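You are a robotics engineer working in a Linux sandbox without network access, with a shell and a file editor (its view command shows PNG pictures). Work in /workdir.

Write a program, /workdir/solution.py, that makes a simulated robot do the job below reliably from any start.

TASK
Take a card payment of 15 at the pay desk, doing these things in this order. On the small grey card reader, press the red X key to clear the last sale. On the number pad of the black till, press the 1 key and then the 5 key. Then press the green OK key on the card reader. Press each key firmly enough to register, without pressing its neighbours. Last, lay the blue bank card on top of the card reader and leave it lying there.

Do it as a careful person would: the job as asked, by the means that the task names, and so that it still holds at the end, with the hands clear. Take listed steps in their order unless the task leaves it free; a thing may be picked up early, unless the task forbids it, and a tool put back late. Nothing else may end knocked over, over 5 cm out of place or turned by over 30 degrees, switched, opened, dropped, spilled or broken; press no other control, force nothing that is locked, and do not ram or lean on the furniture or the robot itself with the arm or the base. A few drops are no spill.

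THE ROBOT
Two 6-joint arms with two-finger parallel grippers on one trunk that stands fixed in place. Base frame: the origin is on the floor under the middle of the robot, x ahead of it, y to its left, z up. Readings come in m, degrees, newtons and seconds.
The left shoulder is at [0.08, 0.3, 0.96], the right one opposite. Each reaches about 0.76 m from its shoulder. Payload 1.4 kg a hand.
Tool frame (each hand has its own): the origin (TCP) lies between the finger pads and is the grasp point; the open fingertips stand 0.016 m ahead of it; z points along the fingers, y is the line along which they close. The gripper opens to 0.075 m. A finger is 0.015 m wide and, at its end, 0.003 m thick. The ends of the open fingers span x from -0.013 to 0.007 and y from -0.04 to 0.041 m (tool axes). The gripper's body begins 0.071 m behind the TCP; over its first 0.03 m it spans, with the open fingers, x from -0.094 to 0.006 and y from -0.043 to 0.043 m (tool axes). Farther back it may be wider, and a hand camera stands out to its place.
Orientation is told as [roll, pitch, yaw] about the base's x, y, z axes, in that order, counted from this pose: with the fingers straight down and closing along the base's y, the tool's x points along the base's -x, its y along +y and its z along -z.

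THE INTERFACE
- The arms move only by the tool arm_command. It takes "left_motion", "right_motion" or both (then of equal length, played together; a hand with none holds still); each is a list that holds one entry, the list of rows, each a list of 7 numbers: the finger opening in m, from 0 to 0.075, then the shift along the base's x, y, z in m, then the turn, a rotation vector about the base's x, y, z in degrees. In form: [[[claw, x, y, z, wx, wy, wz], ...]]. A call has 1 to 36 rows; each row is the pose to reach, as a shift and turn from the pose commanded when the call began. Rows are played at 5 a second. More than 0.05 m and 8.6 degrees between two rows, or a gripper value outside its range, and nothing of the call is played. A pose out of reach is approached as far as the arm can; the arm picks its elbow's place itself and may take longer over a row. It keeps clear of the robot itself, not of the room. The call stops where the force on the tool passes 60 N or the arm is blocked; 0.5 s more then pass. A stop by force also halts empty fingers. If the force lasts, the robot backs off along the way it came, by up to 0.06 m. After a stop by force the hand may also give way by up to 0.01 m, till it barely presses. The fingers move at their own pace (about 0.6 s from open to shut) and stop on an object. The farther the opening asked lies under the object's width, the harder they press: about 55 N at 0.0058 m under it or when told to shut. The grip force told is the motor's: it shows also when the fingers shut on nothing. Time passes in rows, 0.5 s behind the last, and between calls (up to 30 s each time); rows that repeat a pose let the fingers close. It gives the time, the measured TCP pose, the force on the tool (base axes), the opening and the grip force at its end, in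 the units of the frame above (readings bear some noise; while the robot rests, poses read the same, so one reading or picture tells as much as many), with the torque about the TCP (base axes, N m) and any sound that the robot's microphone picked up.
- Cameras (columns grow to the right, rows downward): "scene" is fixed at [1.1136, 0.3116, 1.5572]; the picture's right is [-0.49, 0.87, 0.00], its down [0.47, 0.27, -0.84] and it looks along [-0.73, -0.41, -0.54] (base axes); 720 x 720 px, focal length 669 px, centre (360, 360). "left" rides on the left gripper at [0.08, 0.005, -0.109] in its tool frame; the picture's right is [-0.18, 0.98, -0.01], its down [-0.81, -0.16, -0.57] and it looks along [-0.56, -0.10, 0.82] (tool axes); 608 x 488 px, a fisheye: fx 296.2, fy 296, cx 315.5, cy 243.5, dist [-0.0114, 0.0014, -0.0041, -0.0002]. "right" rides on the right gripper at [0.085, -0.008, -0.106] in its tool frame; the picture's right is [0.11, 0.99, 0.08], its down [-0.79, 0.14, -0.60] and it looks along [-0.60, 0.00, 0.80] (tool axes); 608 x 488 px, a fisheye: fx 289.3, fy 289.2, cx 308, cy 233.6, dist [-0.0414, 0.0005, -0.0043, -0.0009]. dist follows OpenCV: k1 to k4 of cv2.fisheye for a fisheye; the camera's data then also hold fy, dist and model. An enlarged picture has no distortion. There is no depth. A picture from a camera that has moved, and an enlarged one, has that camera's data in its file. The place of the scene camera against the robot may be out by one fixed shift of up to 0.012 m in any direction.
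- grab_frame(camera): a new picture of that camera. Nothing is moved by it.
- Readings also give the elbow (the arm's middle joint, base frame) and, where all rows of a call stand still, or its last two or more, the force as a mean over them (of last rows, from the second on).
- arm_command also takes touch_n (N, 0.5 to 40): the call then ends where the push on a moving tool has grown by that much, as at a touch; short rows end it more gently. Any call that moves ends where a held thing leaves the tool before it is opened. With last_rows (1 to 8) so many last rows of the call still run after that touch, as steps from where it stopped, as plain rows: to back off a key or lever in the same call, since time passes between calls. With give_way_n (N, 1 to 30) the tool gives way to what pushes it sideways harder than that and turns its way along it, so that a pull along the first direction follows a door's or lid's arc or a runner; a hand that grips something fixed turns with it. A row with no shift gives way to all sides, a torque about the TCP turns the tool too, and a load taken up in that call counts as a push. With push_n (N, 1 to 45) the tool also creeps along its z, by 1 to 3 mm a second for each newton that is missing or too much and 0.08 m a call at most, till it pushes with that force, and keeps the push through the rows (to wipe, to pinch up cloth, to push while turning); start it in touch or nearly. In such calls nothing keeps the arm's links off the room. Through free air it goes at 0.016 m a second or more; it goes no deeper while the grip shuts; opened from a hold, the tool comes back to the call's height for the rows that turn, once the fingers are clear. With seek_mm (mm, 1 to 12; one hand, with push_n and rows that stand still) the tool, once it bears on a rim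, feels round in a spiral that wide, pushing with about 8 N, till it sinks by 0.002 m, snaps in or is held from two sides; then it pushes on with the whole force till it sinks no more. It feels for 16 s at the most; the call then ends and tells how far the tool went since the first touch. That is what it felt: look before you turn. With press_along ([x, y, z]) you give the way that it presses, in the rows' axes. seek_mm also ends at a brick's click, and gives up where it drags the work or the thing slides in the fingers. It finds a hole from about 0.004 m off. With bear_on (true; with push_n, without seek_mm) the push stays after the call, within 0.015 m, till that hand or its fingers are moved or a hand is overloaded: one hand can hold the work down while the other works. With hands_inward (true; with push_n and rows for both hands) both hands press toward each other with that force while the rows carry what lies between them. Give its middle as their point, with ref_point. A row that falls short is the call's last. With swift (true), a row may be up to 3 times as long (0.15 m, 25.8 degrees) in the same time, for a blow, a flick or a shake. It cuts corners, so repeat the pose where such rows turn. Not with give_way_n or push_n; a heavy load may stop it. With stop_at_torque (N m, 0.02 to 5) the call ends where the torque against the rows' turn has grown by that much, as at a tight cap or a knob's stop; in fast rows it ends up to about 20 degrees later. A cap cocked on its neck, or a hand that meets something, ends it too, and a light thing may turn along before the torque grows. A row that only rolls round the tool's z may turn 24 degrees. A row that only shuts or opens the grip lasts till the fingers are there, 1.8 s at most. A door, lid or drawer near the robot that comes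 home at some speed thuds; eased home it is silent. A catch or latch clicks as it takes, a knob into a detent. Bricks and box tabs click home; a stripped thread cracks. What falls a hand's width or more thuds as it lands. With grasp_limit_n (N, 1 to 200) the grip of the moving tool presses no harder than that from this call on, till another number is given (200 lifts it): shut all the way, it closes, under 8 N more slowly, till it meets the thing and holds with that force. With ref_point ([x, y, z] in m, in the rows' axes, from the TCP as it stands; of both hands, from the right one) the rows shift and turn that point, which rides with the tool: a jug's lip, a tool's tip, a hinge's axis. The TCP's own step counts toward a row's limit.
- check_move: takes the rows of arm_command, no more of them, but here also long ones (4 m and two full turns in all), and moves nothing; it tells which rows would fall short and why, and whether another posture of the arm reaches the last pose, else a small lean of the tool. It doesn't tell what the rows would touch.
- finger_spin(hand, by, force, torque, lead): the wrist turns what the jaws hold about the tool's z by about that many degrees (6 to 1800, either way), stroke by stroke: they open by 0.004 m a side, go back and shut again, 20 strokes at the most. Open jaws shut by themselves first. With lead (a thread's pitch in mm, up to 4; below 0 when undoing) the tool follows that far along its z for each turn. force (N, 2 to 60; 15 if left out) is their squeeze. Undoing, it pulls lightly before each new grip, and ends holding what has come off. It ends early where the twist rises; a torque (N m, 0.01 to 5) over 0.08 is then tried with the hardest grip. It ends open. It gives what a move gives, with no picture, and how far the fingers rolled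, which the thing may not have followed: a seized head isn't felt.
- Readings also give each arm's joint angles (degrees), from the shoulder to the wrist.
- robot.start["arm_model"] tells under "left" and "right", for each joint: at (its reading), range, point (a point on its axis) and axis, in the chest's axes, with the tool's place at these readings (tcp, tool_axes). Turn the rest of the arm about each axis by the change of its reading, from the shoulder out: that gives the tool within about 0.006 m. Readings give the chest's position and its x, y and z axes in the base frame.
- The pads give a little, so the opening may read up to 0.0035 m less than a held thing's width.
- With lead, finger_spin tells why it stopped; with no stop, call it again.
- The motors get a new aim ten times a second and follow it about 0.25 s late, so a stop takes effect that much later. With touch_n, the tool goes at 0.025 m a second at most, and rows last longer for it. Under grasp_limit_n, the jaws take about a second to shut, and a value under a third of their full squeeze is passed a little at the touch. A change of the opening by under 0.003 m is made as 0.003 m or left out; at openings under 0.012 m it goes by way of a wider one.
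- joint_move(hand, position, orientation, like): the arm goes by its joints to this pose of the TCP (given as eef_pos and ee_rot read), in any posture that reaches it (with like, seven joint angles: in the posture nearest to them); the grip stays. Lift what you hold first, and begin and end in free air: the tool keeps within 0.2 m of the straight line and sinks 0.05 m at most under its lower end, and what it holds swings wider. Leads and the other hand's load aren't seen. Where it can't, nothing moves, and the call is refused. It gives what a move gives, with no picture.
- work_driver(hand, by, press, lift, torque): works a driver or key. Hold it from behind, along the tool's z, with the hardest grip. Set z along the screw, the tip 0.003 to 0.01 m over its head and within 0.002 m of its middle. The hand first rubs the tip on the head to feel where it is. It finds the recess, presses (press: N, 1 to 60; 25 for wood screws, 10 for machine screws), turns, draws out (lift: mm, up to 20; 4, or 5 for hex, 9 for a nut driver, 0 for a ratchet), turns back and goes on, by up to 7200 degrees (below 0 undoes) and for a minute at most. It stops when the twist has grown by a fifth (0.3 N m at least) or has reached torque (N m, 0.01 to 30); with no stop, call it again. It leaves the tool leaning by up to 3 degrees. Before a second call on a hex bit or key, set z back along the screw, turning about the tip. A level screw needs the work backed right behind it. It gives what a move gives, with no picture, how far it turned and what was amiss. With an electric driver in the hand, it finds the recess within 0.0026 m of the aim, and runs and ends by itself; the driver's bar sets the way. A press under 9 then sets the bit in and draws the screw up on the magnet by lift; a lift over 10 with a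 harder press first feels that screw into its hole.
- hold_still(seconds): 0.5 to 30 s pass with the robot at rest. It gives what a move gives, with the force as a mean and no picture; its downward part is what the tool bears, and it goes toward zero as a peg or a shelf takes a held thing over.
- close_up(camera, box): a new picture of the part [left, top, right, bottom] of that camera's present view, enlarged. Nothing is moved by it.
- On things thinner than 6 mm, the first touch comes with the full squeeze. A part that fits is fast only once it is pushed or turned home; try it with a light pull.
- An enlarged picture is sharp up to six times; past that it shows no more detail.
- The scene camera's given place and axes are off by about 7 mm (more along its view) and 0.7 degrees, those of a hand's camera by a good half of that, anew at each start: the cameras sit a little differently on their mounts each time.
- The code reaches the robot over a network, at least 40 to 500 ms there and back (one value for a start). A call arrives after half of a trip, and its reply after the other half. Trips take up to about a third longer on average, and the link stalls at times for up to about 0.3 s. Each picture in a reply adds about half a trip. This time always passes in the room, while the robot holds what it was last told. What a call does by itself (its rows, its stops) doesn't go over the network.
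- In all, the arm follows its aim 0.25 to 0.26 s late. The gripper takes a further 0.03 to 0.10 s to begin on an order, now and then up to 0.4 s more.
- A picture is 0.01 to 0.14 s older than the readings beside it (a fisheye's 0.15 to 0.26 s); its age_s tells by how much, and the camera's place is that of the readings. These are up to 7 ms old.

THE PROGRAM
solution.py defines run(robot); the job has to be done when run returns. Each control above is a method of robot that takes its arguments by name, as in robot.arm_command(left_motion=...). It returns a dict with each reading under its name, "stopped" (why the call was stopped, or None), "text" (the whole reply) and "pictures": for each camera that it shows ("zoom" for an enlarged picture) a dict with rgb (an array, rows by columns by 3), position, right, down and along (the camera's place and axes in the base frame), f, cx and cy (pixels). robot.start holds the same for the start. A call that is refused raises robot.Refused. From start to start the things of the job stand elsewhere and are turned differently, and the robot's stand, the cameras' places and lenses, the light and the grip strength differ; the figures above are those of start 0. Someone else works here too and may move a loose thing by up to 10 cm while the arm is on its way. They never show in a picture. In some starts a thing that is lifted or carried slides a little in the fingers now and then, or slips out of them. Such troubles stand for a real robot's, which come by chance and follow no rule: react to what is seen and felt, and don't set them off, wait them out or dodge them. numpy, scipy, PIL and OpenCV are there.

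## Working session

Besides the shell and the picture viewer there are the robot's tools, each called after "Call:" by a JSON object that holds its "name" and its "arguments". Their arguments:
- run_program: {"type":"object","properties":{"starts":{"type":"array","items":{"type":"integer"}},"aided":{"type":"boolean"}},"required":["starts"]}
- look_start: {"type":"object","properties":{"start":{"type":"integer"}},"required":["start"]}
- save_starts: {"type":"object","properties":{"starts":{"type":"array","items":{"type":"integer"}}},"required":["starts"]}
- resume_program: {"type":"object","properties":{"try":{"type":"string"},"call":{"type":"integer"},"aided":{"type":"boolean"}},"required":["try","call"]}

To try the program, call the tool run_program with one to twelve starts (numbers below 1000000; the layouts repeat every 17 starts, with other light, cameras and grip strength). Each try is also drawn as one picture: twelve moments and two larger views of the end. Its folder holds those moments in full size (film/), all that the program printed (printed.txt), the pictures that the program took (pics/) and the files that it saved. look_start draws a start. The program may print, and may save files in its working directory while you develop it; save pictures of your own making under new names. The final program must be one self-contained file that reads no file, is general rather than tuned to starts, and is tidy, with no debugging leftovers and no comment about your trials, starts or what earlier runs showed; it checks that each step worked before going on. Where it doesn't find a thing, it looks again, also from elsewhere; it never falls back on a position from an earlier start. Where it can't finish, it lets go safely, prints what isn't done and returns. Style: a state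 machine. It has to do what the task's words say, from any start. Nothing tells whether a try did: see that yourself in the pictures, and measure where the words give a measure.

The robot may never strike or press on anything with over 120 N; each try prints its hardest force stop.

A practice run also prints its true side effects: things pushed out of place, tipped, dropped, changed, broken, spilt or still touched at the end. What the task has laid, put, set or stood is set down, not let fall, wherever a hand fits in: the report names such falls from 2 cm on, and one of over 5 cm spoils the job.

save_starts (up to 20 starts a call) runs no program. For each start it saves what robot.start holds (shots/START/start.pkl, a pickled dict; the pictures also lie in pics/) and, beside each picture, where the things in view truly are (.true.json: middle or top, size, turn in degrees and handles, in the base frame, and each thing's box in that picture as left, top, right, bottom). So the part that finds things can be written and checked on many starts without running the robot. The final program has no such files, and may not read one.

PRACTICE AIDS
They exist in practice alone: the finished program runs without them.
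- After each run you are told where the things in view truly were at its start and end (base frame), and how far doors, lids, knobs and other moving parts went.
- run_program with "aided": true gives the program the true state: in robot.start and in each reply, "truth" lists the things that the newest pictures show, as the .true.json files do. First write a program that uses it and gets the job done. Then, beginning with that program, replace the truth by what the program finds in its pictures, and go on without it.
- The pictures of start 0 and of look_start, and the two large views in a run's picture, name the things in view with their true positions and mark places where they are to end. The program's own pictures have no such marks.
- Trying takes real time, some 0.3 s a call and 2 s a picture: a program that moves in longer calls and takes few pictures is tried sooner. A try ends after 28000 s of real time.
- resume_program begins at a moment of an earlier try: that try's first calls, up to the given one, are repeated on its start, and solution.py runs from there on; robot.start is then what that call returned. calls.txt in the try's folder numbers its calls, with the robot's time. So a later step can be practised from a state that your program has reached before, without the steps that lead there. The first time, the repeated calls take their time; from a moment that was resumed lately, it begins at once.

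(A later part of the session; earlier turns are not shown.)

```bash
cd /workdir && cat src/70_plans.py
```

```text
# ---------------------------------------------------------------- the desk, and plans for the hands

COUNTER_SOLIDS = [(0, 0.8, -1.5, 1.5, 0, 0), (-0.3, 0, -1.5, 1.5, -0.03, -0.03)]    # top, and open drawers
GRIP_DEPTH = 0.014      # how far the fingertips reach over the card's end
GRIP_OPENING = 0.032
HELD_LENGTH = 0.076     # how far the held card stands out beyond the fingertips
HELD_CARD = np.array([[x, 0, HELD_LENGTH] for x in (-CARD_HALF[1], CARD_HALF[1])])


def solid_distance(points, pose, solids):
    x, y, z = np.moveaxis(pose.local(points), -1, 0)
    distances = []
    for x0, x1, y0, y1, h0, h1 in solids:
        beyond = np.stack([np.maximum(x0 - x, x - x1), np.maximum(y0 - y, y - y1),
                           z - np.interp(y, (y0, y1), (h0, h1))], -1)
        distances.append(norm(np.maximum(beyond, 0)) + np.minimum(beyond.max(-1), 0))
    return np.min(distances, 0)


def shortfall(value, wanted, scale):
    return (np.maximum(wanted - value, 0) / scale) ** 2


class Desk:
    """What is known of the pay desk, and the planning that needs it."""

    def __init__(self):
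        self.height = COUNTER_HEIGHT
        self.edge = None
        self.places = {}
        self.clutter = np.zeros((0, 3))
        self.shunned = []       # hand poses from which a look or a press has failed

    @property
    def top(self):
        """The edge's frame at the counter's height; until the edge is seen, as near as it could be."""
        if self.edge is None:
            return upright([0.2, 0, self.height], 0)
        return upright([*self.edge.p[:2], self.height], self.edge.yaw)

    def device_distance(self, points):
        return np.min([solid_distance(points, self.places[device], device.solids)
                       if device in self.places else np.ones(np.shape(points)[:-1]) for device in (READER, TILL)], 0)

    def clearance(self, hand, joints, opening, ahead=()):
        """The gap between the desk's things and the arm, what its shut fingers carry, and any points ahead."""
        middles, radii = arm_spheres(hand.side, joints, opening)
        ahead = np.reshape([*ahead, *(hand.load if opening == 0 else ())], (-1, 3))
        middles = np.vstack([middles, forward(hand.side, joints)(ahead)])
        gaps = np.minimum(solid_distance(middles, self.top, COUNTER_SOLIDS), self.device_distance(middles))
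        return (gaps - np.r_[radii, np.zeros(len(ahead))]).min()

    def strain(self, hand, pose, opening):
        """How awkward a pose is: near the arm's limits or near the desk's things."""
        joints = inverse(hand.side, pose)
        read = joints - hand.offsets
        if not reachable(read, 1):
            return np.inf
        gap = self.clearance(hand, joints, opening)
        if gap < 0.004 or body_gap(hand.side, read) < 0:
            return np.inf
        return (shortfall(gap, 0.03, 0.012) + shortfall(read[2], 58, 14) + (joints[4] / 60) ** 2
                + shortfall(np.minimum(read - JOINT_LOW, JOINT_HIGH - read), 6, 4).sum())

    def cheapest(self, hand, options, opening=0.0):
        """Of options (cost, poses of the hand), the cheapest once their strain is added."""
        best = (np.inf, None)
        for cost, poses in sorted(options, key=lambda option: option[0]):
            if cost >= best[0]:
                break
            if reachable(inverse(hand.side, poses[0]) - hand.offsets):
                cost += max(self.strain(hand, pose, opening) for pose in poses)
                cost += sum(5 * np.exp(-(norm(to_rotvec(poses[0].R @ bad.R.T)) / 35) ** 2
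                                       - (norm(poses[0].p - bad.p) / 0.1) ** 2) for bad in self.shunned)
                best = min(best, (cost, poses), key=lambda option: option[0])
        return best

    def choose(self, hand, options, opening=0.0):
        cost, poses = self.cheapest(hand, options, opening)
        if poses is None:
            raise Failure(f"the {hand.side} arm finds no posture for it")
        DEBUG['log']('plan', round(cost, 1), inverse(hand.side, poses[0]))
        return poses

    def route(self, hand, goal):
        """Joint angles that lead to a pose, raised as far as it takes to pass over the desk's things."""
        def gap(joints):
            return self.clearance(hand, joints, hand.claw, [np.zeros(3)])

        start, end = hand.joints, inverse(hand.side, goal)
        wanted = min(gap(start), gap(end), 0.04) - 0.004
        best = (-np.inf, None)
        for lift in (0, 4, 8, 14, 22):
            raised = [np.maximum(joints - [0, 0.3 * lift, lift, 0, 0, 0], JOINT_LOW + 1) for joints in (start, end)]
            path = raised + [end] if lift else [end]
            least = min(gap(joints) for a, b in zip([start] + path, path) for joints in np.linspace(a, b, 12))
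            best = max(best, (least, path), key=lambda option: option[0])
            if least >= wanted:
                break
        if best[0] < min(wanted, 0.005):
            raise Failure(f"the {hand.side} arm finds no free way")
        return best[1]

    def grasps(self, hand, step=2):
        """A function that gives the options for taking the card, each with the cost of laying it afterwards."""
        laying = {roll: min(self.cheapest(hand, lay_options(self.places[READER], roll), GRIP_OPENING)[0], 30)
                  for roll in (-90, 90)}
        return lambda card: [(cost + laying[roll] - min(laying.values()), poses)
                             for roll in laying for cost, poses in grasp_options(card, roll, step)]


def attitudes(hand, point, dips, rolls=range(-120, 121, 15), swings=range(-45, 46, 15)):
    bearing = heading(point - ARM_BASE[hand.side])
    return (attitude(bearing + swing, dip, roll) for swing, dip, roll in product(swings, dips, rolls))


def touching(point, R, normal=UP):
    """The pose in which the shut fingertips touch a point of a surface."""
    return Pose(point - R @ (np.clip(-4 * normal @ R, -1, 1) * [0.0042, 0.0018, 0]), R)


def lookout_options(hand, point, normal=UP):
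    """Poses, well clear of a point, from which the hand's camera has a good view of it."""
    for R in attitudes(hand, point, range(30, 81, 10), range(-120, 121, 30), (-30, 0, 30)):
        for height, back in product((0.09, 0.15), (0.0, 0.06)):
            pose = Pose(point + height * UP - back * R[:, 2], R)
            eye = pose(hand.lens.camera.p)
            ray = unit(point - eye)
            beside_fingers = (ray - unit(pose.p - eye)) @ R[:, 0]
            yield (shortfall(-ray @ normal, 0.9, 0.15) + shortfall(beside_fingers, 0.2, 0.1) + 3 * (0.15 - height)
                   + shortfall(ray @ R @ hand.lens.camera.R[:, 2], 0.88, 0.05)), [pose]


def overlook_options(top, y):
    """Poses from which the left camera sees the counter round y, from its front to its back."""
    for inward, height, bearing, dip in product((0, 0.3, 0.6, 1), (0.2, 0.17), range(-60, 61, 15), (60, 64, 68, 72)):
        side = y + inward * (ARM_BASE["left"][1] - y)
        x = max(top([0.02, top.local([0.35, side, 0])[1], 0])[0], 0.31)
        yield (abs(bearing) / 30 + (72 - dip) / 10 + abs(side - y) / 0.05 + (0.2 - height) / 0.02,
               [Pose(np.array([x, side, top.p[2] + height]), attitude(bearing, dip, 0))])


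def poor_view(hand, pose, device, body):
    """How badly the hand's camera sees a keypad from a pose: hidden by the fingers, or at a slant."""
    pad = body @ device.pad
    keys = pad([device.key(label) for label in device.keys])
    shown = (~hidden_by_hand(hand.lens.camera.p, pose.local(keys), 0.0)).mean()
    return shortfall(shown, 1, 0.25) + shortfall(unit(pose(hand.lens.camera.p) - keys.mean(0)) @ pad.R[:, 2], 0.8, 0.12)


def press_options(hand, device, body, label):
    """Poses with one corner of the fingertips on a key, and above it with the other keys in view."""
    pad = body @ device.pad
    normal, key = pad.R[:, 2], pad(device.key(label))
    for R in attitudes(hand, key, range(15, 86, 5)):
        tilt, lean = -normal @ R[:, 0], np.degrees(np.arccos(np.clip(-normal @ R[:, 2], -1, 1)))
        if 0.12 < tilt < 0.7 and lean < 58:
            pose = touching(key, R, normal)
            cost = (lean / 35) ** 2 + ((tilt - 0.36) / 0.18) ** 2
            yield cost + poor_view(hand, pose.shifted(0.02 * normal), device, body), [pose, pose.shifted(0.06 * normal)]


def hover_options(hand, card):
    """Poses just beyond the card from which the hand's camera sees all of it."""
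    for R, height in product(attitudes(hand, card.p, range(45, 81, 5), (-30, 0, 30), (-20, 0, 20)), (0.045, 0.08)):
        pose = Pose(card.p + height * UP - 0.025 * unit(R[:, 0] * [1, 1, 0]), R)
        yield ((R[2, 0] + 0.3) / 0.25) ** 2 + (R[2, 1] / 0.2) ** 2 + 20 * height, [pose]


def stroke_options(hand, start, end):
    """Poses that draw the lower rim of the shut fingertips over the counter from one point to another."""
    for R in attitudes(hand, (start + end) / 2, range(40, 81, 5), range(-60, 61, 20), (-30, -15, 0, 15, 30)):
        if 0.15 < -R[2, 0] < 0.75:
            first, last = (Pose(point - FINGER_FACE * R[:, 0], R) for point in (start, end))
            yield ((R[2, 0] + 0.3) / 0.25) ** 2 + (R[2, 1] / 0.2) ** 2, [first, last, first.shifted(0.03 * UP)]


def upper_side(R):
    """The direction in which the upper finger opens."""
    return R[:, 1] * np.sign(R[2, 1])


def grasp_options(card, roll, step):
    """Poses with the card's overhanging end (toward its -x) between the fingers, and short of that."""
    for dip in range(20, 39, step):
        R = card.R @ attitude(0, dip, roll)
        middle = card([GRIP_DEPTH / 2 - CARD_HALF[0], 0, -0.0015])
        pose = Pose(middle + GRIP_DEPTH / 2 * (R[:, 2] @ card.R[:, 0]) * R[:, 2], R)
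        yield ((dip - 20) / 4.5) ** 2, [pose, pose.shifted(0.025 * UP - 0.03 * R[:, 2])]


def lowering_poses(card, dip, roll, way_out):
    """Poses that set the held card down in a place, its far end first.

    The lower finger then lets the near end down, steeply enough not to drag it, backs out and sinks away."""
    R, steep = (card.R @ attitude(0, angle, roll) for angle in (dip, max(dip, 26)))
    hold = Pose(card([CARD_HALF[0], 0, 0.003]) - HELD_LENGTH * R[:, 2], R)
    low = Pose(card([CARD_HALF[0] - HELD_LENGTH, 0, 0.005]) + GRIP_OPENING / 2 * upper_side(steep), steep)
    return [hold, low, low.shifted(card.R @ [-way_out, 0, 0]), low.shifted(card.R @ [-way_out - 0.02, 0, -0.01])]


def lay_options(reader, roll):
    """Poses for laying the card across the reader's middle, below the hump at its upper end."""
    for side, skew, dip in product((1, -1), range(-45, 46, 5), (14, 18, 22, 26, 32)):
        cos, sin = np.cos(np.radians(skew)), abs(np.sin(np.radians(skew)))
        up_slope = min(0.031 - CARD_HALF[1] * cos - CARD_HALF[0] * sin, -0.008)
        card = reader @ DECK @ upright([0, up_slope, 0], skew + 180 * (side < 0))
        way_out = (READER_HALF[0] + 0.004 + FINGER_FACE * sin) / cos + CARD_HALF[0] - HELD_LENGTH
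        yield (skew / 18) ** 2 + ((dip - 14) / 8) ** 2, lowering_poses(card, dip, roll, way_out)


def carry_options(hand, hold, reader):
    """Poses like hold, but with the card clear above the reader and the reader's keys in view."""
    ahead = unit(hold.R[:, 2] * [1, 1, 0])
    for swing, dip, roll in product((-20, 0, 20), (0, 10, 20, 30), range(-60, 61, 20)):
        R = rot("z", swing) @ from_rotvec(dip * np.cross(UP, ahead)) @ hold.R @ rot("z", roll)
        least = max(reader.p[2] + 0.075 - (hold.p + HELD_CARD @ R.T)[:, 2].min(), 0.025)
        for lift, back in product((least, least + 0.03), (0, 0.03)):
            pose = Pose(hold.p + lift * UP - back * ahead, R)
            yield poor_view(hand, pose, READER, reader) + (norm(to_rotvec(R @ hold.R.T)) / 35) ** 2 + lift / 0.06, [pose]
```

```bash
cd /workdir && cat src/60_hand.py; cat dev/dbg.py
```

```text
# ---------------------------------------------------------------- one hand

STIFFNESS = np.array([80.0, 80.0, 80.0, 40.0, 10.0, 10.0])      # N m a radian
FRICTION_LAG = np.array([0.2, 0.7, 0.55, 0.45, 0.3, 0.3])       # degrees, until the true lag is learnt
OFFSET_DOUBT = np.array([0.4, 1.5, 1.5, 2.5, 2.5, 2.5])          # degrees
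COUNTER_HEIGHT = 0.9                                            # a counter's usual height, refined by sight


class Hand:
    """One arm with its gripper and camera."""

    def __init__(self, robot, side):
        self.robot, self.side = robot, side
        self.readings = robot.start
        self.claw = min(self.opening, 0.075)
        self.command = inverse(side, self.read_tip)
        self.cut_short = False      # whether the robot has since ended a move elsewhere than commanded
        self.lag = np.array([-FRICTION_LAG, FRICTION_LAG])
        self.offsets = np.zeros(6)
        self.sightings = []
        self.clicks = 0
        self.load = np.zeros((0, 3))        # outermost points of what it carries, in its tip frame
        self.camera_shift = np.zeros(3)
        self.lens = View(robot.start["pictures"][side])
        self.lens.camera = self.read_tip.inverse() @ self.lens.camera

    def reading(self, name):
        return np.array(self.readings[f"{self.side}_{name}"], float)

    @property
    def opening(self):
        return float(self.reading("grip_width"))

    @property
    def read_tip(self):
        R = Rotation.from_euler("xyz", self.reading("ee_rot"), degrees=True).as_matrix() @ POINTING_DOWN
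        return Pose(self.reading("eef_pos") + TIP_AHEAD * R[:, 2], R)

    @property
    def joints(self):
        return inverse(self.side, self.read_tip) + self.offsets

    @property
    def tip(self):
        return forward(self.side, self.joints)

    def look(self, at=None, margin=0.02):
        """The camera's whole view, or an enlarged one of some points."""
        if at is None:
            view = View(self.robot.grab_frame(camera=self.side)["pictures"][self.side])
        else:
            box = self.lens.box_round(self.tip.local(at), margin)
            view = View(self.robot.close_up(camera=self.side, box=box)["pictures"]["zoom"])
        view.tip, view.opening = self.tip, self.opening
        view.camera = view.tip @ (self.read_tip.inverse() @ view.camera).shifted(self.camera_shift)
        DEBUG['view'](view)
        return view

    def learn(self, thing):
        """Learn the joints' reading errors from a thing seen upright on the counter. Returns its better pose."""
        def residuals(x):
            seen = [forward(self.side, joints + x[:6]) @ local for joints, local in self.sightings]
            misses = np.array([[*np.degrees(pose.R[:2, 2]) / 0.7, (pose.p[2] - x[6]) / 0.0025] for pose in seen])
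            misses /= (1 + (norm(misses)[:, None] / 3) ** 2) ** 0.3
            return np.r_[misses.ravel(), x[:6] / OFFSET_DOUBT, (x[6] - COUNTER_HEIGHT) / 0.01]

        self.sightings.append((self.joints - self.offsets, self.tip.inverse() @ thing))
        self.offsets = least_squares(residuals, np.r_[self.offsets, COUNTER_HEIGHT],
                                     x_scale=[1] * 6 + [0.005], max_nfev=6).x[:6]
        return self.tip @ self.sightings[-1][1]

    def play(self, commands, claws):
        """Play rows of joint commands and openings."""
        tcp = [0, 0, -TIP_AHEAD]
        for first in range(0, len(commands), 36):
            part = commands[first:first + 36]
            start, *poses = [forward(self.side, joints) for joints in (self.command, *part)]
            rows = [np.r_[claw, pose(tcp) - start(tcp), to_rotvec(pose.R @ start.R.T)].tolist()
                    for pose, claw in zip(poses, claws[first:])]
            self.readings = self.robot.arm_command(**{f"{self.side}_motion": [rows]})
            self.command, self.claw = part[-1], rows[-1][0]
            self.clicks += self.readings["text"].count("click")
            DEBUG['told'](self)
            self.cut_short |= bool(self.readings["stopped"]) or "out of reach" in self.readings["text"]
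            if self.readings["stopped"]:
                self.command = inverse(self.side, self.read_tip) + self.lag.mean(0)
                raise Failure(f"the {self.side} arm was stopped: {self.readings['stopped']}")

    def steps(self, start, end, speed):
        """Rows from one set of joint angles to the next, at a speed of the fingertips in m/s."""
        change = np.abs(end - start)
        a, b, c = (forward(self.side, joints) for joints in (start, (start + end) / 2, end))
        way = 2 * max(norm(b.p - a.p), norm(c.p - b.p))
        turn = change[0] + abs((end - start)[1:4].sum()) + change[4] + change[5]
        count = max(way / (0.2 * speed), turn / min(70 * speed, 8.0), change.max() / 8.0, 1)
        return list(np.linspace(start, end, int(np.ceil(count)) + 1)[1:])

    def lead(self, change):
        """How far the commands have to lead the joints on this move to make up for their friction."""
        share = np.clip(0.5 + change / 0.6, 0, 1)
        return (1 - share) * self.lag[0] + share * self.lag[1]

    def follow(self, path, speed, forces=(0, 0, 0), claw=None):
        """Go through joint angles, the fingertips pressing with a force at each, the claw easing to an opening."""
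        forces = np.broadcast_to(forces, (len(path), 3))
        commands, last = [self.command], self.joints
        for joints, force in zip(path, forces):
            push = np.degrees(jacobian(self.side, joints) @ force / STIFFNESS)
            change, last = joints - last, joints
            commands += self.steps(commands[-1], joints - self.offsets + self.lead(change) + push, speed)
        claws = list(np.linspace(self.claw, self.claw if claw is None else claw, len(commands)))
        self.play(commands[1:] + commands[-1:], claws[1:] + claws[-1:])
        if forces[-1].any():
            return
        if self.cut_short:
            self.command, self.cut_short = self.joints - self.offsets + self.lead(change), False
        else:
            lag = np.clip(self.command + self.offsets - self.joints, -3 * FRICTION_LAG, 3 * FRICTION_LAG)
            self.lag += 0.25 * np.array([change < -0.25, change > 0.25]) * (lag - self.lag)

    def line(self, start, goal):
        """Joint angles along the straight line between two poses."""
        turn = to_rotvec(goal.R @ start.R.T)
        count = int(np.ceil(max(norm(goal.p - start.p) / 0.015, norm(turn) / 6, 1)))
        path = [inverse(self.side, Pose(start.p + share * (goal.p - start.p), from_rotvec(share * turn) @ start.R))
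                for share in np.arange(1, count + 1) / count]
        if not reachable(path[-1] - self.offsets, -3):
            raise Failure(f"the {self.side} arm cannot reach the place")
        return path

    def move(self, goal, speed=0.06, claw=None):
        self.follow(self.line(self.tip, goal), speed, claw=claw)

    def lift(self, height):
        """Raise the fingertips straight up, leaving the wrist as it is."""
        path = [self.joints]
        for _ in range(4):
            turns = np.linalg.lstsq(jacobian(self.side, path[-1])[:3].T, height / 4 * UP, rcond=0.05)[0]
            path.append(np.clip(path[-1] + np.r_[np.degrees(turns), 0, 0, 0],
                                JOINT_LOW + self.offsets - 2, JOINT_HIGH + self.offsets + 2))
        self.follow(path[1:], 0.08)

    def settle(self, goal, speed=0.04):
        """Move to a pose, and correct until the readings agree with it."""
        for _ in range(3):
            self.move(goal, speed)
            if norm((self.tip.p - goal.p) / [0.0018, 0.0018, 0.0035]) < 1:
                break

    def push(self, contact, normal, force):
        """Press on a key and come off it again. Tells whether it clicked."""
        def at(*heights):
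            return [inverse(self.side, contact.shifted(height * normal)) for height in heights]

        clicks = self.clicks
        with suppress(Failure):
            self.follow(at(0.002, -0.002, -0.003), 0.06, np.outer([0, 0, -force], normal))
        DEBUG['pressed'](self, contact, normal)
        with suppress(Failure):
            self.follow(at(-0.002, 0.012, 0.03), 0.08)
        return self.clicks > clicks

    def stroke(self, first, last):
        """Set the fingertips down, draw them along with a light pressure until they have arrived, and lift them."""
        force, free, along = -2 * UP, np.zeros(3), unit(last.p - first.p)
        self.move(first.shifted(0.01 * UP))
        path = self.line(first, last)
        self.follow([inverse(self.side, first)] * 3 + path, 0.03, [free] + [force] * (len(path) + 2))
        for _ in range(7):
            missing = (last.p - self.tip.p) * [1, 1, 0]
            DEBUG['miss'] = DEBUG.get('miss', [])[:_] + [round(float(missing @ along) * 1000, 1)]
            if missing @ along < 0.002:
                break
            further = inverse(self.side, last.shifted(min(0.5, 0.004 / norm(missing)) * missing)) - path[-1]
            self.play([self.command + further] * 2, [self.claw] * 2)
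        DEBUG['log']('stroke end', (self.tip.p - last.p) * 1000, DEBUG['miss'])
        lift = self.line(self.tip, self.tip.shifted(0.03 * UP - 0.006 * along))
        self.follow([self.joints] * 2 + lift, 0.06, [force] + [free] * (len(lift) + 1))

    def grip(self, claw):
        self.play([self.command] * 3, [claw] * 3)




import pickle,time
np.set_printoptions(precision=1,suppress=True,linewidth=190)
DEBUG={'n':-1,'t':0}
def _log(*a):
    with open('log.txt','a') as f: print('%5.1f'%DEBUG['t'],*[round(float(x),2) if isinstance(x,(float,np.floating)) else x for x in a],file=f)
def truth(r):
    T=DEBUG.setdefault('T',{});T.update({o['name']:o for o in r.get('truth',[])});return T
def _told(h):
    DEBUG['t']=h.readings['time'];truth(h.readings)
    t=[l for l in h.readings['text'].split('\n') if l.strip() and not l.startswith(('left_','right_','chest','time','left joints','right joints'))]
    if t: _log('   told:',t)
    e=h.read_tip.p-forward(h.side,h.command).p
    if norm(e)>.03: _log('   lagging',e*1e3,h.reading('contact_force'))
def _view(v):
    DEBUG['n']+=1
    d=dict(v.__dict__);d['rgb']=v.rgb.astype(np.uint8);d['camera']=(v.camera.p,v.camera.R);d['tip']=v.tip and (v.tip.p,v.tip.R)
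    j=DEBUG.get('job');d['places']={k.name:(p.p,p.R) for k,p in j.desk.places.items()};d['top']=(j.desk.top.p,j.desk.top.R)
    pickle.dump(d,open('v%03d.pkl'%DEBUG['n'],'wb'))
def _state(j):
    DEBUG['job']=j
    if j.state is State.PREPARE: truth(j.robot.start)
    if SKIP_KEYS and j.state is State.CLEAR_SALE: j.state=State.CONFIRM
    _log('==',j.state.name,'call',DEBUG['calls']);_save(j)
def _seen(j,how,thing,p):
    if how=='spot' and p is not None: DEBUG['sc']=DEBUG.get('share' if thing is CARD else 'score');return
    t=DEBUG['T'].get(thing.name)
    if how=='measure' and p is not None and t: DEBUG['err']=np.array(t['centre'])-p.p-[0,0,.0265*(thing is READER)]
    _log(' ',how,thing.name,'v%d'%DEBUG['n'],p and p.p*1e3,p and round(p.yaw),DEBUG.get('share' if thing is CARD else 'score'))
def _where(j):
    h=j.left;t=DEBUG['T'].get('bank card');r=DEBUG['T'].get('card reader')
    if not(t and r and 'err' in DEBUG): return ()
    return 'in hand',h.tip.local(t['centre']-DEBUG['err'])*1e3,'on reader',upright(r['centre'],r['yaw']).local(t['centre'])*1e3+[0,0,26.5],round(wrap(t['yaw']-r['yaw'],180)),'tilt',t['tilt'],'reader',np.array(r['centre'][:2])*1e3
def _held(j):
    h=j.left;_log('  held',h.opening,h.reading('grip_force'),j.empty_grip,*_where(j)[:2],'dip',round(np.degrees(np.arcsin(-h.tip.R[2,2]))),'lag',(h.read_tip.p-forward(h.side,h.command).p)*1e3)
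def _film(j):
    if FILM: j.left.look(j.left.tip([0,0,.025]),.06)
    _log('  film v%d'%DEBUG['n'],*_where(j))
def _pressed(h,c,n):
    T=DEBUG['T'];_log('  pressed',h.clicks,(h.tip.p-c.p)*1e3,h.reading('contact_force'))
    if PRESS_PICS: h.look(h.tip.p,0.03);_log('  press pic',DEBUG['n'])
def _end(j):
    _log('offsets',j.left.offsets,j.right.offsets,'cpu',time.process_time())
DEBUG.update(log=_log,told=_told,view=_view,state=_state,seen=_seen,held=_held,film=_film,pressed=_pressed,end=_end)
_print=print
def print(*a,**k):
    if 'file' not in k: _log('!!',*a)
    _print(*a,**k)
DEBUG['calls']=0
class _Count:
    def __init__(s,r): s._r=r
    def __getattr__(s,k):
        f=getattr(s._r,k)
        if k in('start','Refused'): return f
        def g(**a):
            DEBUG['calls']+=1;r=f(**a);truth(r);return r
        return g
_THINGS={t.name:t for t in(READER,TILL,CARD)}
def _plain(o):
    if isinstance(o,(Device,Card)): return ('@thing',o.name)
    if isinstance(o,State): return ('@state',o.name)
    if isinstance(o,(Pose,View,Hand,Desk,Payment)): return ('@obj',type(o).__name__,_plain({k:v for k,v in o.__dict__.items() if k not in('robot','rgb')}))
    if isinstance(o,dict): return {_plain(k):_plain(v) for k,v in o.items() if k!='pictures'}
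    if isinstance(o,(list,tuple)): return [_plain(v) for v in o]
    return o
def _revive(o,robot):
    if isinstance(o,tuple):
        if o[0]=='@thing': return _THINGS[o[1]]
        if o[0]=='@state': return State[o[1]]
        x=object.__new__(globals()[o[1]]);x.__dict__=_revive(o[2],robot)
        if o[1] in('Hand','Payment'): x.robot=robot
        return x
    if isinstance(o,dict): return {_revive(k,robot):_revive(v,robot) for k,v in o.items()}
    if isinstance(o,list): return [_revive(v,robot) for v in o]
    return o
def _save(j): pickle.dump(_plain([j,{k:DEBUG[k] for k in('err','T','calls') if k in DEBUG}]),open('s%03d.pkl'%DEBUG['calls'],'wb'))
def run(robot):
    robot=_Count(robot)
    if RESUME:
        import base64,zlib
        j,d=_revive(pickle.loads(zlib.decompress(base64.b64decode(RESUME))),robot);DEBUG.update(d);DEBUG['job']=j
    else: j=Payment(robot)
    MAIN(j)
MAIN=lambda j:j.run()
RESUME=None
SKIP_KEYS=False
PRESS_PICS=False
FILM=False
```

```bash
cd /workdir && for s in 6 11 14 15 16; do echo "=== $s"; sed -n '/== TAKE_CARD/,$p' runs/023_start$s/log.txt | grep -E "film|held|==|measure" | cut -c1-230; done
```

```text
=== 6
159.9 == TAKE_CARD call 99
165.7   measure bank card v24 [309.4 171.5 896.9] 9 0.88
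171.9   film v24 in hand [-0.2 14.8 27.1] on reader [158.8 -24.5   0.5] 18 tilt 0 reader [466. 124.]
175.5   film v24 in hand [-0.2 -7.3 27.7] on reader [155.  -26.1   7.5] 18 tilt 10 reader [466. 124.]
177.5   film v24 in hand [-0.2 -1.9 28.4] on reader [152.  -26.5  12.5] 18 tilt 17 reader [466. 124.]
178.9   held 0.0 56.4 38.3 in hand [-0.7  0.2 28.8] dip 23 lag [0.6 0.3 2.3]
181.7   film v24 in hand [-0.7 -0.8 27.6] on reader [127.2 -29.5  43.5] 18 tilt 23 reader [466. 124.]
181.7 == LAY_CARD call 107
191.9   measure card reader v25 [465.8 123.4 898.7] 170 0.7
198.5   held 0.0 56.7 38.3 in hand [-0.2  1.4 31.1] dip 13 lag [ 0.7 -0.5  2.5]
198.5   film v25 in hand [-0.2  1.4 31.1] on reader [  0.7 -11.   51.5] -8 tilt 17 reader [466. 124.]
199.7   film v25 in hand [ 0.1 -5.  26.1] on reader [  7.  -12.1  45.5] -7 tilt 18 reader [466. 124.]
203.5   film v25 in hand [ 3.2 -3.2 25.9] on reader [  4.  -12.5  41.5] -3 tilt 15 reader [466. 124.]
205.7   film v25 in hand [ 8.2  7.9 40.7] on reader [ 16.  -17.7  35.5] 0 tilt 6 reader [466. 124.]
207.9 == CHECK_CARD call 116
=== 11
239.0 == TAKE_CARD call 120
246.3   measure bank card v27 [326.8 251.8 908. ] 5 0.91
253.2   film v27 in hand [-0.  21.6 23.1] on reader [-151.1  151.7    0.5] -46 tilt 0 reader [556. 275.]
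257.9   film v27 in hand [ 1.2 -4.3 29.1] on reader [-142.7  144.4   11.5] -45 tilt 15 reader [556. 275.]
260.4   film v27 in hand [ 1.1  1.8 32. ] on reader [-138.1  140.4   15.5] -45 tilt 21 reader [556. 275.]
262.1   held 0.0 56.4 43.8 in hand [ 2.3 -0.2 32.3] dip 32 lag [ 4.3 -0.9  8.2]
264.8   film v27 in hand [-0.1 -1.5 31. ] on reader [-125.   122.6   42.5] -45 tilt 34 reader [556. 275.]
264.8 == LAY_CARD call 128
268.6   measure card reader v28 [543.  278.  905.4] 50 0.74
276.9   held 0.0 56.7 43.8 in hand [ 1.2  0.9 38.1] dip 20 lag [ 1.2 -0.8  6.1]
276.9   film v28 in hand [ 1.2  0.9 38.1] on reader [  7.4 -10.7  55.5] -7 tilt 21 reader [556. 275.]
278.7   film v28 in hand [ 0.1 -6.4 39.9] on reader [  6.8 -10.   47.5] -7 tilt 24 reader [556. 275.]
283.8   film v28 in hand [-2.8 -2.1 42.1] on reader [  9.4 -11.7  38.5] -8 tilt 13 reader [556. 275.]
287.0   film v28 in hand [-2.8 26.1 66.2] on reader [ 10.7 -13.2  36.5] -8 tilt 6 reader [556. 275.]
289.7 == CHECK_CARD call 136
=== 14
146.1 == TAKE_CARD call 91
152.7   measure bank card v20 None None 0.0
158.3   film v20 in hand [ -1.  -16.8  26.9] on reader [-264.   112.9    0.5] 7 tilt 0 reader [614. 101.]
161.5   film v20 in hand [ 2.4  6.2 28.8] on reader [-259.2  111.5    8.5] 8 tilt 11 reader [614. 101.]
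163.4   film v20 in hand [ 1.9  0.8 30. ] on reader [-256.4  112.6   12.5] 8 tilt 17 reader [614. 101.]
164.6   held 0.0 56.8 45.8 in hand [ 2.  -0.1 30.1] dip 23 lag [0.9 0.2 3.2]
166.8   film v20 in hand [ 2.1 -0.3 29.9] on reader [-230.7  118.2   43.5] 7 tilt 24 reader [614. 101.]
166.8 == LAY_CARD call 101
172.0   measure card reader v21 [607.9 101.1 901.1] -22 0.73
177.8   held 0.0 57.1 45.8 in hand [ 8.   0.9 29. ] dip 14 lag [ 0.1 -1.   5.8]
177.8   film v21 in hand [ 8.   0.9 29. ] on reader [ -3.6 -18.5  49.5] 2 tilt 17 reader [614. 101.]
179.2   film v21 in hand [18.4  6.1 28.7] on reader [ -5.4 -27.8  41.5] -12 tilt 20 reader [614. 101.]
182.1   film v21 in hand [20.3  2.8 27.6] on reader [ -3.2 -28.   36.5] -16 tilt 12 reader [614. 101.]
184.3   film v21 in hand [ 22.2 -17.   50.7] on reader [ -4.7 -29.6  34.5] -13 tilt 5 reader [614. 101.]
186.4 == CHECK_CARD call 109
=== 15
160.0 == TAKE_CARD call 88
167.5   measure bank card v23 [344.9 150.9 896.8] -2 0.91
173.1   film v23 in hand [-0.1 17.3 25.5] on reader [ 269.5 -243.     0.5] -30 tilt 0 reader [709.  68.]
176.7   film v23 in hand [ 1.1 -6.1 29.1] on reader [ 264.2 -240.1    8.5] -31 tilt 11 reader [709.  68.]
178.7   film v23 in hand [ 1.   0.1 29.7] on reader [ 261.5 -238.7   13.5] -31 tilt 17 reader [709.  68.]
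180.2   held 0.0 55.2 39.2 in hand [ 0.9  0.6 30.2] dip 23 lag [ 0.7 -0.1  2.2]
182.5   film v23 in hand [ 0.4 -0.6 30.3] on reader [ 240.4 -225.2   43.5] -31 tilt 24 reader [709.  68.]
182.5 == LAY_CARD call 96
187.1   measure card reader v24 [699.5  63.5 897.8] -152 0.72
193.4   held 0.0 55.3 39.2 in hand [ 3.8  1.2 33.9] dip 9 lag [ 0.6 -0.6  8.1]
193.4   film v24 in hand [ 3.8  1.2 33.9] on reader [ -4.  -18.2  51.5] -33 tilt 13 reader [709.  68.]
194.9   film v24 in hand [ 6.2 -3.7 33.7] on reader [ -4.1 -20.5  44.5] -30 tilt 14 reader [709.  68.]
198.7   film v24 in hand [ 7.3 -0.5 32.2] on reader [ -5.9 -19.5  36.5] -25 tilt 10 reader [709.  68.]
201.4   film v24 in hand [12.2 20.2 56.3] on reader [ -0.3 -28.2  35.5] -23 tilt 6 reader [709.  68.]
203.8 == CHECK_CARD call 104
=== 16
173.0 == TAKE_CARD call 87
181.0   measure bank card v25 [312.  484.9 908.3] 14 0.84
188.5   film v25 in hand [  0.1 -15.2  26.9] on reader [ -13.  -312.9    0.5] -37 tilt 0 reader [549. 277.]
191.8   film v25 in hand [ 0.5  5.5 29.4] on reader [ -18.3 -309.5    9.5] -37 tilt 12 reader [549. 277.]
194.1   film v25 in hand [ 2.2  0.9 30.1] on reader [ -21.  -307.8   14.5] -37 tilt 19 reader [549. 277.]
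195.8   held 0.0 52.3 38.9 in hand [ 2.2 -1.6 29.8] dip 23 lag [0.  0.7 0.2]
198.2   film v25 in hand [ 1.2 -0.7 29.2] on reader [ -35.3 -288.5   45.5] -37 tilt 24 reader [549. 277.]
198.2 == LAY_CARD call 96
203.3   measure card reader v26 [547.9 276.6 907.3] -129 0.71
211.3   held 0.0 52.4 38.9 in hand [ 3.8 -1.7 30.4] dip 12 lag [-0.3 -0.4  3.1]
211.3   film v26 in hand [ 3.8 -1.7 30.4] on reader [  2.7 -14.5  56.5] -33 tilt 15 reader [549. 277.]
213.0   film v26 in hand [-4.1  5.8 31.5] on reader [ -0.  -20.6  47.5] -25 tilt 19 reader [549. 277.]
216.6   film v26 in hand [-8.1  3.4 26.1] on reader [ -0.2 -22.   40.5] -25 tilt 11 reader [549. 277.]
219.5   film v26 in hand [-13.6 -19.6  60.8] on reader [ -2.2 -27.5  34.5] -33 tilt 7 reader [549. 277.]
221.9 == CHECK_CARD call 104
```

```bash
cd /workdir && cat src/30_keypads.py src/40_card.py; ls runs/023_start14 runs/023_start14/film | head -80 | tr '\n' ' '; ls runs | tail
```

```text
# ---------------------------------------------------------------- keypads

@dataclass(eq=False)
class Device:
    """A thing with a keypad. Its own frame stands upright on the counter, y pointing up the keypad."""
    name: str
    pad: Pose           # plane of the key tops
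    keys: dict          # label: (column, row)
    pitch: float
    key_size: float
    red: str
    green: str
    light_keys: bool
    panels: list        # (x0, x1, y0, y1, brightness) round the keys; the first spans them all
    solids: list        # (x0, x1, y0, y1, height at y0, height at y1)

    def key(self, label):
        return np.array([*self.keys[label], 0]) * self.pitch

    @property
    def outline(self):
        x0, x1, y0, y1 = self.panels[0][:4]
        return self.pad([[x, y, 0] for x in (x0, x1) for y in (y0, y1)])

    def drawing(self, step):
        """Brightness and redness of the keypad as seen square on."""
        x, y, _ = np.moveaxis(plane_grid(self.panels[0][:4], step), -1, 0)

        def cover(x0, x1, y0, y1):
            return (np.clip(np.minimum(x - x0, x1 - x) / step + 0.5, 0, 1)
                    * np.clip(np.minimum(y - y0, y1 - y) / step + 0.5, 0, 1))[..., None]

        layers = [(panel[:4], (panel[4], 0)) for panel in self.panels]
        for label in self.keys:
            middle = np.repeat(self.key(label)[:2], 2)
            hue = (label == self.red) - (label == self.green)
            layers.append((middle + np.array([-1, 1, -1, 1]) * 0.5 * self.key_size,
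                           (0.55 if hue else float(self.light_keys), hue)))
            layers.append((middle + np.array([-0.15, 0.15, -0.25, 0.25]) * self.key_size,
                           (0.55 if self.light_keys else 0.9, 0.6 * hue)))
        image = np.zeros((*x.shape, 2)) + layers[0][1]
        for box, value in layers:
            image += cover(*box) * (value - image)
        return image.astype(np.float32)


def key_grid(rows, first_column):
    return {label: (first_column + column, row)
            for row, line in enumerate(rows) for column, label in enumerate(line.split()) if label != "."}


READER = Device(
    name="card reader", pad=Pose(np.array([0, -0.074, 0.0261]), rot("x", 10.8)),
    keys=key_grid(["X 0 OK", "7 8 9", "4 5 6", "1 2 3"], -1),
    pitch=0.0165, key_size=0.0135, red="X", green="OK", light_keys=False,
    panels=[(-0.036, 0.036, -0.009, 0.114, 1.0), (-0.031, 0.031, 0.061, 0.103, -0.2),
            (-0.021, 0.021, 0.074, 0.087, 0.8)],
    solids=[(-0.04, 0.04, -0.085, 0.03, 0.024, 0.044), (-0.04, 0.04, 0.03, 0.085, 0.051, 0.053)])
READER_HALF = np.array([0.04, 0.085])
DECK = Pose(np.array([0, 0, 0.0395]), READER.pad.R)     # the reader's sloping top, at its middle

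TILL = Device(
    name="till", pad=Pose(np.array([0, 0, 0.155]), rot("x", 17.7)),
    keys=key_grid(["0 00 C . g h CASH", "1 2 3 . e f SUB", "4 5 6 . c d CARD", "7 8 9 . a b VOID"], -1),
    pitch=0.024, key_size=0.02, red="VOID", green="CASH", light_keys=True,
    panels=[(-0.054, 0.144, -0.027, 0.09, 0.0)],
    solids=[(-0.17, 0.17, -0.1, 0.15, 0.121, 0.201), (-0.17, 0.17, 0.15, 0.28, 0.23, 0.23),
            (-0.18, 0.18, -0.12, 0.28, 0.09, 0.09), (-0.08, 0.08, -0.15, -0.12, 0.06, 0.06)])


def redness(rgb):
    """Above zero where a colour is red, below zero where it is green."""
    r, g, b = np.moveaxis(rgb, -1, 0)
    return (np.maximum(r - np.maximum(g, b), 0) - 1.5 * np.maximum(g - np.maximum(r, 0.9 * b), 0)) \
        / (rgb.max(-1) + 25)


def masked_correlation(image, seen, template):
    """Normalised correlation at each place of the template, over the seen pixels only, and their share."""
    def total(a, b):
        return cv2.matchTemplate(a.astype(np.float32), b.astype(np.float32), cv2.TM_CCORR)

    ones = np.ones_like(template)
    image = (image - image.mean()) * seen
    count = np.maximum(total(seen, ones), 1)
    mean_i, mean_t = total(image, ones) / count, total(seen, template) / count
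    var_i = total(image ** 2, ones) / count - mean_i ** 2
    var_t = total(seen, template ** 2) / count - mean_t ** 2
    covariance = total(image, template) / count - mean_i * mean_t
    return covariance / np.sqrt(np.maximum(var_i, 2e-4) * np.maximum(var_t, 4e-3)), count / ones.size


def match_keypad(view, device, guess, reach, yaws=(0,), heights=(0,)):
    """The best fit of the keypad's drawing within reach of a guessed pose: (score, pose)."""
    step = device.pitch / 12
    x0, x1, y0, y1 = device.panels[0][:4]
    grid = plane_grid((x0 - reach, x1 + reach, y0 - reach, y1 + reach), step)
    drawing = blur(device.drawing(step), 0.9)
    pattern = drawing[..., 0] - blur(drawing[..., 0], 7)
    best = (0.0, guess)
    for yaw, height in product(yaws, heights):
        body = guess.turned(rot("z", yaw), guess(device.pad.p))
        ray = body(device.pad.p) - view.camera.p
        body = body.shifted(ray * height / ray[2])
        pad = body @ device.pad
        seen = view.sees(pad(grid)).astype(np.float32)
        patch = blur(view.sample(pad(grid)), 0.9)
        grey = log_grey(patch)
        grey -= blur(grey * seen, 7) / (blur(seen, 7) + 1e-3)
        shape, share = masked_correlation(grey, seen, pattern)
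        colour, _ = masked_correlation(redness(patch), seen, drawing[..., 1])
        score = (0.65 * shape + 0.35 * colour) * np.minimum(share / 0.4, 1)
        row, column = np.unravel_index(score.argmax(), score.shape)
        if score[row, column] > best[0]:
            best = (score[row, column], body.shifted(pad.R @ [column * step - reach, row * step - reach, 0]))
    return best


def key_glyphs(view, device, pad, slack):
    """Labels of the keys whose lettering shows, and the pixel of each lettering's middle."""
    step = device.pitch / 60
    half = 0.55 * device.pitch
    grid = plane_grid((-half, half, -half, half), step)
    inner = np.abs(grid).max(-1) < 0.4 * device.key_size
    stroke = cv2.getStructuringElement(cv2.MORPH_ELLIPSE, (13, 13))
    labels, pixels = [], []
    for label in device.keys:
        points = pad(grid + device.key(label))
        if len(label) > 2 or not view.sees(points[inner]).all():
            continue
        grey = blur(view.sample(points).min(-1), 0.8)
        ink = cv2.morphologyEx(grey, cv2.MORPH_BLACKHAT if device.light_keys else cv2.MORPH_TOPHAT, stroke)
        strength = np.percentile(ink[inner], 97)
        parts = [grid[b[:, 1], b[:, 0]] for b in blobs(ink > max(0.5 * strength, 6), 25)]
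        parts = [p for p in parts if np.abs(p.mean(0)).max() < slack * device.key_size
                 and np.ptp(p, axis=0).max() < 0.85 * device.key_size]
        if parts:
            low, high = np.vstack(parts).min(0), np.vstack(parts).max(0)
            if 0.28 < (high - low)[1] / device.key_size < 0.75:
                labels.append(label)
                pixels.append(view.project(pad((low + high) / 2 + device.key(label))))
    return labels, np.array(pixels)


def refine_keypad(view, device, guess):
    """The device's exact pose from the lettering of its keys, or None."""
    def misses(pose):
        offsets = pose(points) - view.camera.p
        return offsets - view.rays(pixels) * norm(offsets)[:, None]

    body = guess
    for slack in (0.4, 0.33, 0.33, 0.3):
        labels, pixels = key_glyphs(view, device, body @ device.pad, slack)
        if len(labels) < 4:
            return None
        points = device.pad([device.key(label) for label in labels])
        body = fit_pose(misses, guess, guess(points.mean(0)), 0.00012)
    good = norm(misses(body)) < 0.035 * device.pitch
    return body if good.sum() >= max(6, 0.7 * len(good)) else None


def keypad_guesses(view, device, height):
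    """Poses at which a red and a green patch of the picture would be the device's red and green key."""
    hue = redness(blur(view.rgb, 0.8))
    model = device.pad([device.key(device.red), device.key(device.green)])
    spots = []
    for sign, key in zip((1, -1), model):
        found = []
        for level in (0.1, 0.25):
            mask = cv2.morphologyEx((sign * hue > level).astype(np.uint8), cv2.MORPH_CLOSE, np.ones((3, 3)))
            for blob in blobs(mask, 4):
                points = view.hit(blob, UP * (height + key[2]))
                middle = points.mean(0)
                if (0.3 < norm(np.ptp(points, axis=0)) / device.key_size < 3.5 and within_reach(middle)
                        and all(norm(middle - other) > 0.004 for other in found)):
                    found.append(middle)
        spots.append(found)
    for red, green in product(*spots):
        if 0.7 < norm(green - red) / norm(model[1] - model[0]) < 1.4:
            body = upright(np.zeros(3), heading(green - red) - heading(model[1] - model[0]))
            yield body.shifted((red + green) / 2 - body(model.mean(0)))


def find_keypad(view, device, height, expected=None):
    """Rough pose of the device in a picture: near where it is expected, else by its coloured keys."""
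    fits = [(0.0, None)]
    if expected is not None:
        fits.append(match_keypad(view, device, expected, 0.045, (-5, 0, 5), (-0.012, 0, 0.012)))
    if fits[-1][0] < 0.6:
        fits += [match_keypad(view, device, guess, 0.01, (-12, -6, 0, 6, 12))
                 for guess in keypad_guesses(view, device, height)]
    score, body = max(fits, key=lambda fit: fit[0])
    if score > 0.25:
        depth = 0.04 * (view.camera.p[2] - body(device.pad.p)[2])
        score, body = match_keypad(view, device, body, 0.008, (-3, -1.5, 0, 1.5, 3),
                                   (0,) if view.tip is None else depth * np.arange(-2, 3))
    DEBUG['score'] = score
    return body if score > 0.42 else None


# ---------------------------------------------------------------- the card and the counter
# The card's frame lies in its upper face, x along its length.
# The edge's frame lies on the counter's near edge, x pointing across the counter.

CARD_HALF = np.array([0.043, 0.027])


class Card:
    name = "bank card"
    outline = np.array([[x, y, 0] for x in (-1, 1) for y in (-1, 1)]) * [*CARD_HALF, 0]


CARD = Card()


def card_outline(count=16):
    """Points along the card's four sides, one side a row, and the outward directions."""
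    outward = np.array([[1, 0, 0], [0, 1, 0], [-1, 0, 0], [0, -1, 0]], float)[:, None].repeat(count, 1)
    along = np.cross(UP, outward) * np.linspace(-0.85, 0.85, count)[:, None]
    return (outward + along) * [*CARD_HALF, 0], outward


def box_distance(xy, half):
    """Distance from a centred rectangle; below zero inside it."""
    beyond = np.abs(xy[..., :2]) - half
    return norm(np.maximum(beyond, 0)) + np.minimum(beyond.max(-1), 0)


def blueness(rgb):
    r, g, b = np.moveaxis(np.log(rgb + 20), -1, 0)
    return np.minimum(0.7 * g + 0.3 * b, b + 0.05) - r


def card_guesses(view, plane):
    """Poses in a plane at which a blue patch of the picture would be the card."""
    hue = blueness(blur(view.rgb, 1.2))
    found = []
    for level in np.arange(0.3, -0.11, -0.05):
        mask = cv2.morphologyEx((hue > level).astype(np.uint8), cv2.MORPH_OPEN, np.ones((3, 3)))
        for blob in blobs(mask, 60):
            hull = cv2.convexHull(blob.astype(np.float32))
            if len(blob) < 0.6 * cv2.contourArea(hull):
                continue
            points = plane.local(view.hit(hull[:, 0], plane.p, plane.R[:, 2]))
            middle, size, angle = cv2.minAreaRect((1000 * points[:, :2]).astype(np.float32))
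            if not (55 < max(size) < 125 and 33 < min(size) < 85):
                continue
            card = plane @ upright(np.r_[middle, 0] / 1000, angle + 90 * (size[0] < size[1]))
            scale = 2000 * CARD_HALF.sum() / sum(size)
            for guess in (card.shifted((scale - 1) * (card.p - view.camera.p)), card):
                if (within_reach(guess.p) and abs(plane.local(guess.p)[2]) < 0.07
                        and all(norm(guess.p - other) > 0.006 for other in found)):
                    found.append(guess.p)
                    yield guess


def card_border(view, card, reach):
    """Pixels at which the card's colour ends near each point of its outline, and which of them are clear."""
    points, outward = card_outline()
    pixels = view.project(card(points))
    face = card(plane_grid((-0.032, 0.032, -0.02, 0.02), 0.004))
    shown = view.sees(face)
    if shown.sum() < 20:
        return pixels, np.zeros(points.shape[:2], bool)
    nearest = np.argsort(norm(card(points).reshape(-1, 1, 3) - face[shown]), axis=1)[:, :40]
    colour = np.median(view.sample(face)[shown][nearest], 1, keepdims=True)

    along = unit(np.gradient(pixels, axis=1))
    out = view.project(card(points + reach * outward)) - pixels
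    out -= along * (out * along).sum(-1, keepdims=True)
    pixels, along, out = (v.reshape(-1, 1, 2) for v in (pixels, along, out))
    width, reach = 6, np.clip(norm(out), 1.5, 60)
    count = round(2 * reach.max()) + 2 * width
    offsets = np.arange(-count, count + 1) / 2
    lines = pixels + offsets[:, None] * unit(out)
    rgb = np.mean([view.colours(lines + shift * along) for shift in (-1, 0, 1)], 0)

    unlike = np.tanh(np.hypot((blueness(colour) - blueness(rgb)) / 0.2, (log_grey(rgb) - log_grey(colour)) / 0.9))
    unlike = ndimage.uniform_filter1d(unlike, width + 1, axis=1)
    unlike = np.minimum.accumulate(unlike[:, ::-1], axis=1)[:, ::-1]        # passes over the chip and the lettering
    rise = (unlike[:, width:] - 1.5 * unlike[:, :-width])[:, width // 2:-width // 2]
    rise *= np.abs(offsets[width:-width]) <= reach + 1
    window = np.arange(len(rise))[:, None], rise.argmax(1)[:, None] + np.arange(2 * width + 1)
    rgb, lines = rgb[window], lines[window]
    slope = np.maximum((np.gradient(rgb, axis=1) * (rgb[:, -1:] - rgb[:, :1])).sum(-1), 1e-3) ** 2
    border = (lines * slope[..., None]).sum(1) / slope.sum(1)[:, None]
    clear = (rise.max(1) > 0.12) & view.sees(view.hit(lines, card.p, card.R[:, 2])).all(1) \
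        & (blueness(rgb[:, :3].mean(1)) > blueness(rgb[:, -3:].mean(1)) + 0.02)
    return border.reshape(4, -1, 2), clear.reshape(4, -1)


def trace_card(view, guess):
    """The share of the card's outline that shows near a guess and the card's exact pose, or (0, None)."""
    def misses(pose):
        offsets = pose(points) - view.camera.p
        normals = unit(np.cross(offsets, np.cross(UP, outward) @ pose.R.T))
        return (normals * rays).sum(-1) * norm(offsets) * clear

    points, outward = card_outline()
    pixel = max(norm(guess.p - view.camera.p) / view.focal[0], 0.0003)
    card = guess
    for reach, tilt_doubt in ((0.014, 2.0), (0.01, 3.0), (0.005, 4.0), (0.001, 4.0)):
        pixels, clear = card_border(view, card, reach)
        if np.sort(clear.sum(1))[2] < 4:
            return 0.0, None
        rays = view.rays(pixels)
        card = fit_pose(misses, guess, guess.p, 0.7 * pixel, tilt_doubt)
    good = clear & (np.abs(misses(card)) < 1.3 * pixel)
    shown = view.sees(card(points))
    if good.sum(1).min() < 2 or good.sum() < max(0.6 * shown.sum(), 24) or norm(card.p - guess.p) > 0.06:
        return 0.0, None
    face, around = card(plane_grid((-0.036, 0.036, -0.02, 0.02), 0.004)), card(points + 0.005 * outward)
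    seen, face, around = view.sees(face), view.sample(face), view.sample(around)[shown]
    grey = log_grey(face)
    even = np.percentile(np.abs(grey - ndimage.median_filter(grey, 7))[seen], 70) < 0.12
    blue = np.percentile(blueness(face)[seen], 25) > np.median(blueness(around)) + 0.06
    return (good.mean(), card) if even and blue else (0.0, None)


def find_card(view, plane, expected=None):
    """Pose of the card, which lies in or near the given plane, or None."""
    share, card = (0.0, None) if expected is None else trace_card(view, expected)
    if card is None:
        fits = [trace_card(view, guess) for guess in card_guesses(view, plane)]
        share, card = max(fits, key=lambda fit: fit[0], default=(0.0, None))
    DEBUG['share'] = share
    return card


def find_card_on_reader(view, reader):
    """Pose of the card if it lies on the reader's top, or None. Keys and display may stand out of it."""
    grid = plane_grid((-0.12, 0.12, -0.12, 0.12), 0.002)
    deck = reader @ DECK
    hue = blueness(blur(view.sample(deck(grid)), 0.5))
    seen = view.sees(deck(grid)) & (box_distance(grid + [0, 0.03, 0], (0.026, 0.054)) > 0)
    near = seen & (box_distance(grid, READER_HALF) < 0.005)
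    if near.sum() < 600:
        return None
    plain, bluest = np.percentile(hue[near], [45, 95])
    votes = seen * np.sign(hue - max((plain + bluest) / 2, plain + 0.1))
    fits = []
    for yaw in range(-90, 90, 5):
        shape = box_distance(plane_grid((-0.052, 0.052, -0.052, 0.052), 0.002) @ rot("z", yaw), CARD_HALF) < 0
        score = cv2.filter2D(votes, -1, shape / shape.sum())
        fits.append((score.max(), upright(grid.reshape(-1, 3)[score.argmax()], yaw)))
    score, card = max(fits, key=lambda fit: fit[0])
    DEBUG['log']('on deck', score, bluest - plain, card.p * 1000, card.yaw)
    return deck @ card if score > 0.17 and box_distance(card.p, READER_HALF) < -0.004 else None


def warmth(rgb):
    """High on the counter's wooden front, low on its dark top."""
    r, g, b = np.moveaxis(np.log(rgb + 12), -1, 0)
    return r + g - b


def find_edge(view, guess, reach, length, turn):
    """The counter's near edge in the plane of a guess and within reach of it, or None."""
    edge, clarity = guess, 0.0
    for reach, turns, step in ((reach, np.arange(-turn, turn + 0.1, 0.5), 0.0015),
                               (0.003, np.arange(-0.8, 0.9, 0.1), 0.0003)):
        grid = plane_grid((-reach - 4 * step, reach + 24 * step, -length / 3, length / 3), step) * [1, 3, 1]
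        fits = []
        for angle in turns:
            frame = edge @ upright(np.zeros(3), angle)
            image, seen = warmth(view.sample(frame(grid))), view.sees(frame(grid))
            top = ndimage.maximum_filter1d(image, 19, axis=1)[:, 15:-13]
            seen = seen[:, 1:-27] & seen[:, 7:-21]
            rise = np.tanh(np.maximum(image[:, 2:-26] - top, 0) / 0.7) + 0.3 * (image[:, 3:-25] - image[:, 5:-23])
            score = (rise * seen).sum(0) / np.maximum(seen.sum(0), 0.3 * len(seen))
            fits.append((score.max(), frame @ upright([score.argmax() * step - reach, 0, 0], 0)))
        score, edge = max(fits, key=lambda fit: fit[0])
        clarity = max(clarity, score)
    DEBUG['edge'] = clarity
    return edge if clarity > 0.35 else None


def find_clutter(view, edge):
    """Points of the counter's top on which something lighter than the top shows."""
    grid = edge(plane_grid((0.012, 0.5, -0.7, 0.7), 0.004))
    seen = view.sees(grid)
    light = warmth(view.sample(grid))
    top = ndimage.grey_opening(np.where(seen, light, 9), 35)
    mask = ndimage.binary_opening(seen & (light > top + 0.8), np.ones((2, 2)))
    return grid[::2, ::2][mask[::2, ::2]]


runs/023_start14: calls.txt film film.png log.txt pics printed.txt s000.pkl s006.pkl s008.pkl s016.pkl s026.pkl s035.pkl s045.pkl s048.pkl s057.pkl s067.pkl s077.pkl s088.pkl s091.pkl s101.pkl s109.pkl solution.py v000.pkl v001.pkl v002.pkl v003.pkl v004.pkl v005.pkl v006.pkl v007.pkl v008.pkl v009.pkl v010.pkl v011.pkl v012.pkl v013.pkl v014.pkl v015.pkl v016.pkl v017.pkl v018.pkl v019.pkl v020.pkl v021.pkl v022.pkl  runs/023_start14/film: 00_0s.png 01_10s.png 02_21s.png 03_43s.png 04_60s.png 05_82s.png 06_87s.png 07_105s.png 08_127s.png 09_153s.png 10_172s.png 11_194s.png 020_start7
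020_start8
020_start9
021_start6
022_start9
023_start11
023_start14
023_start15
023_start16
023_start6
```

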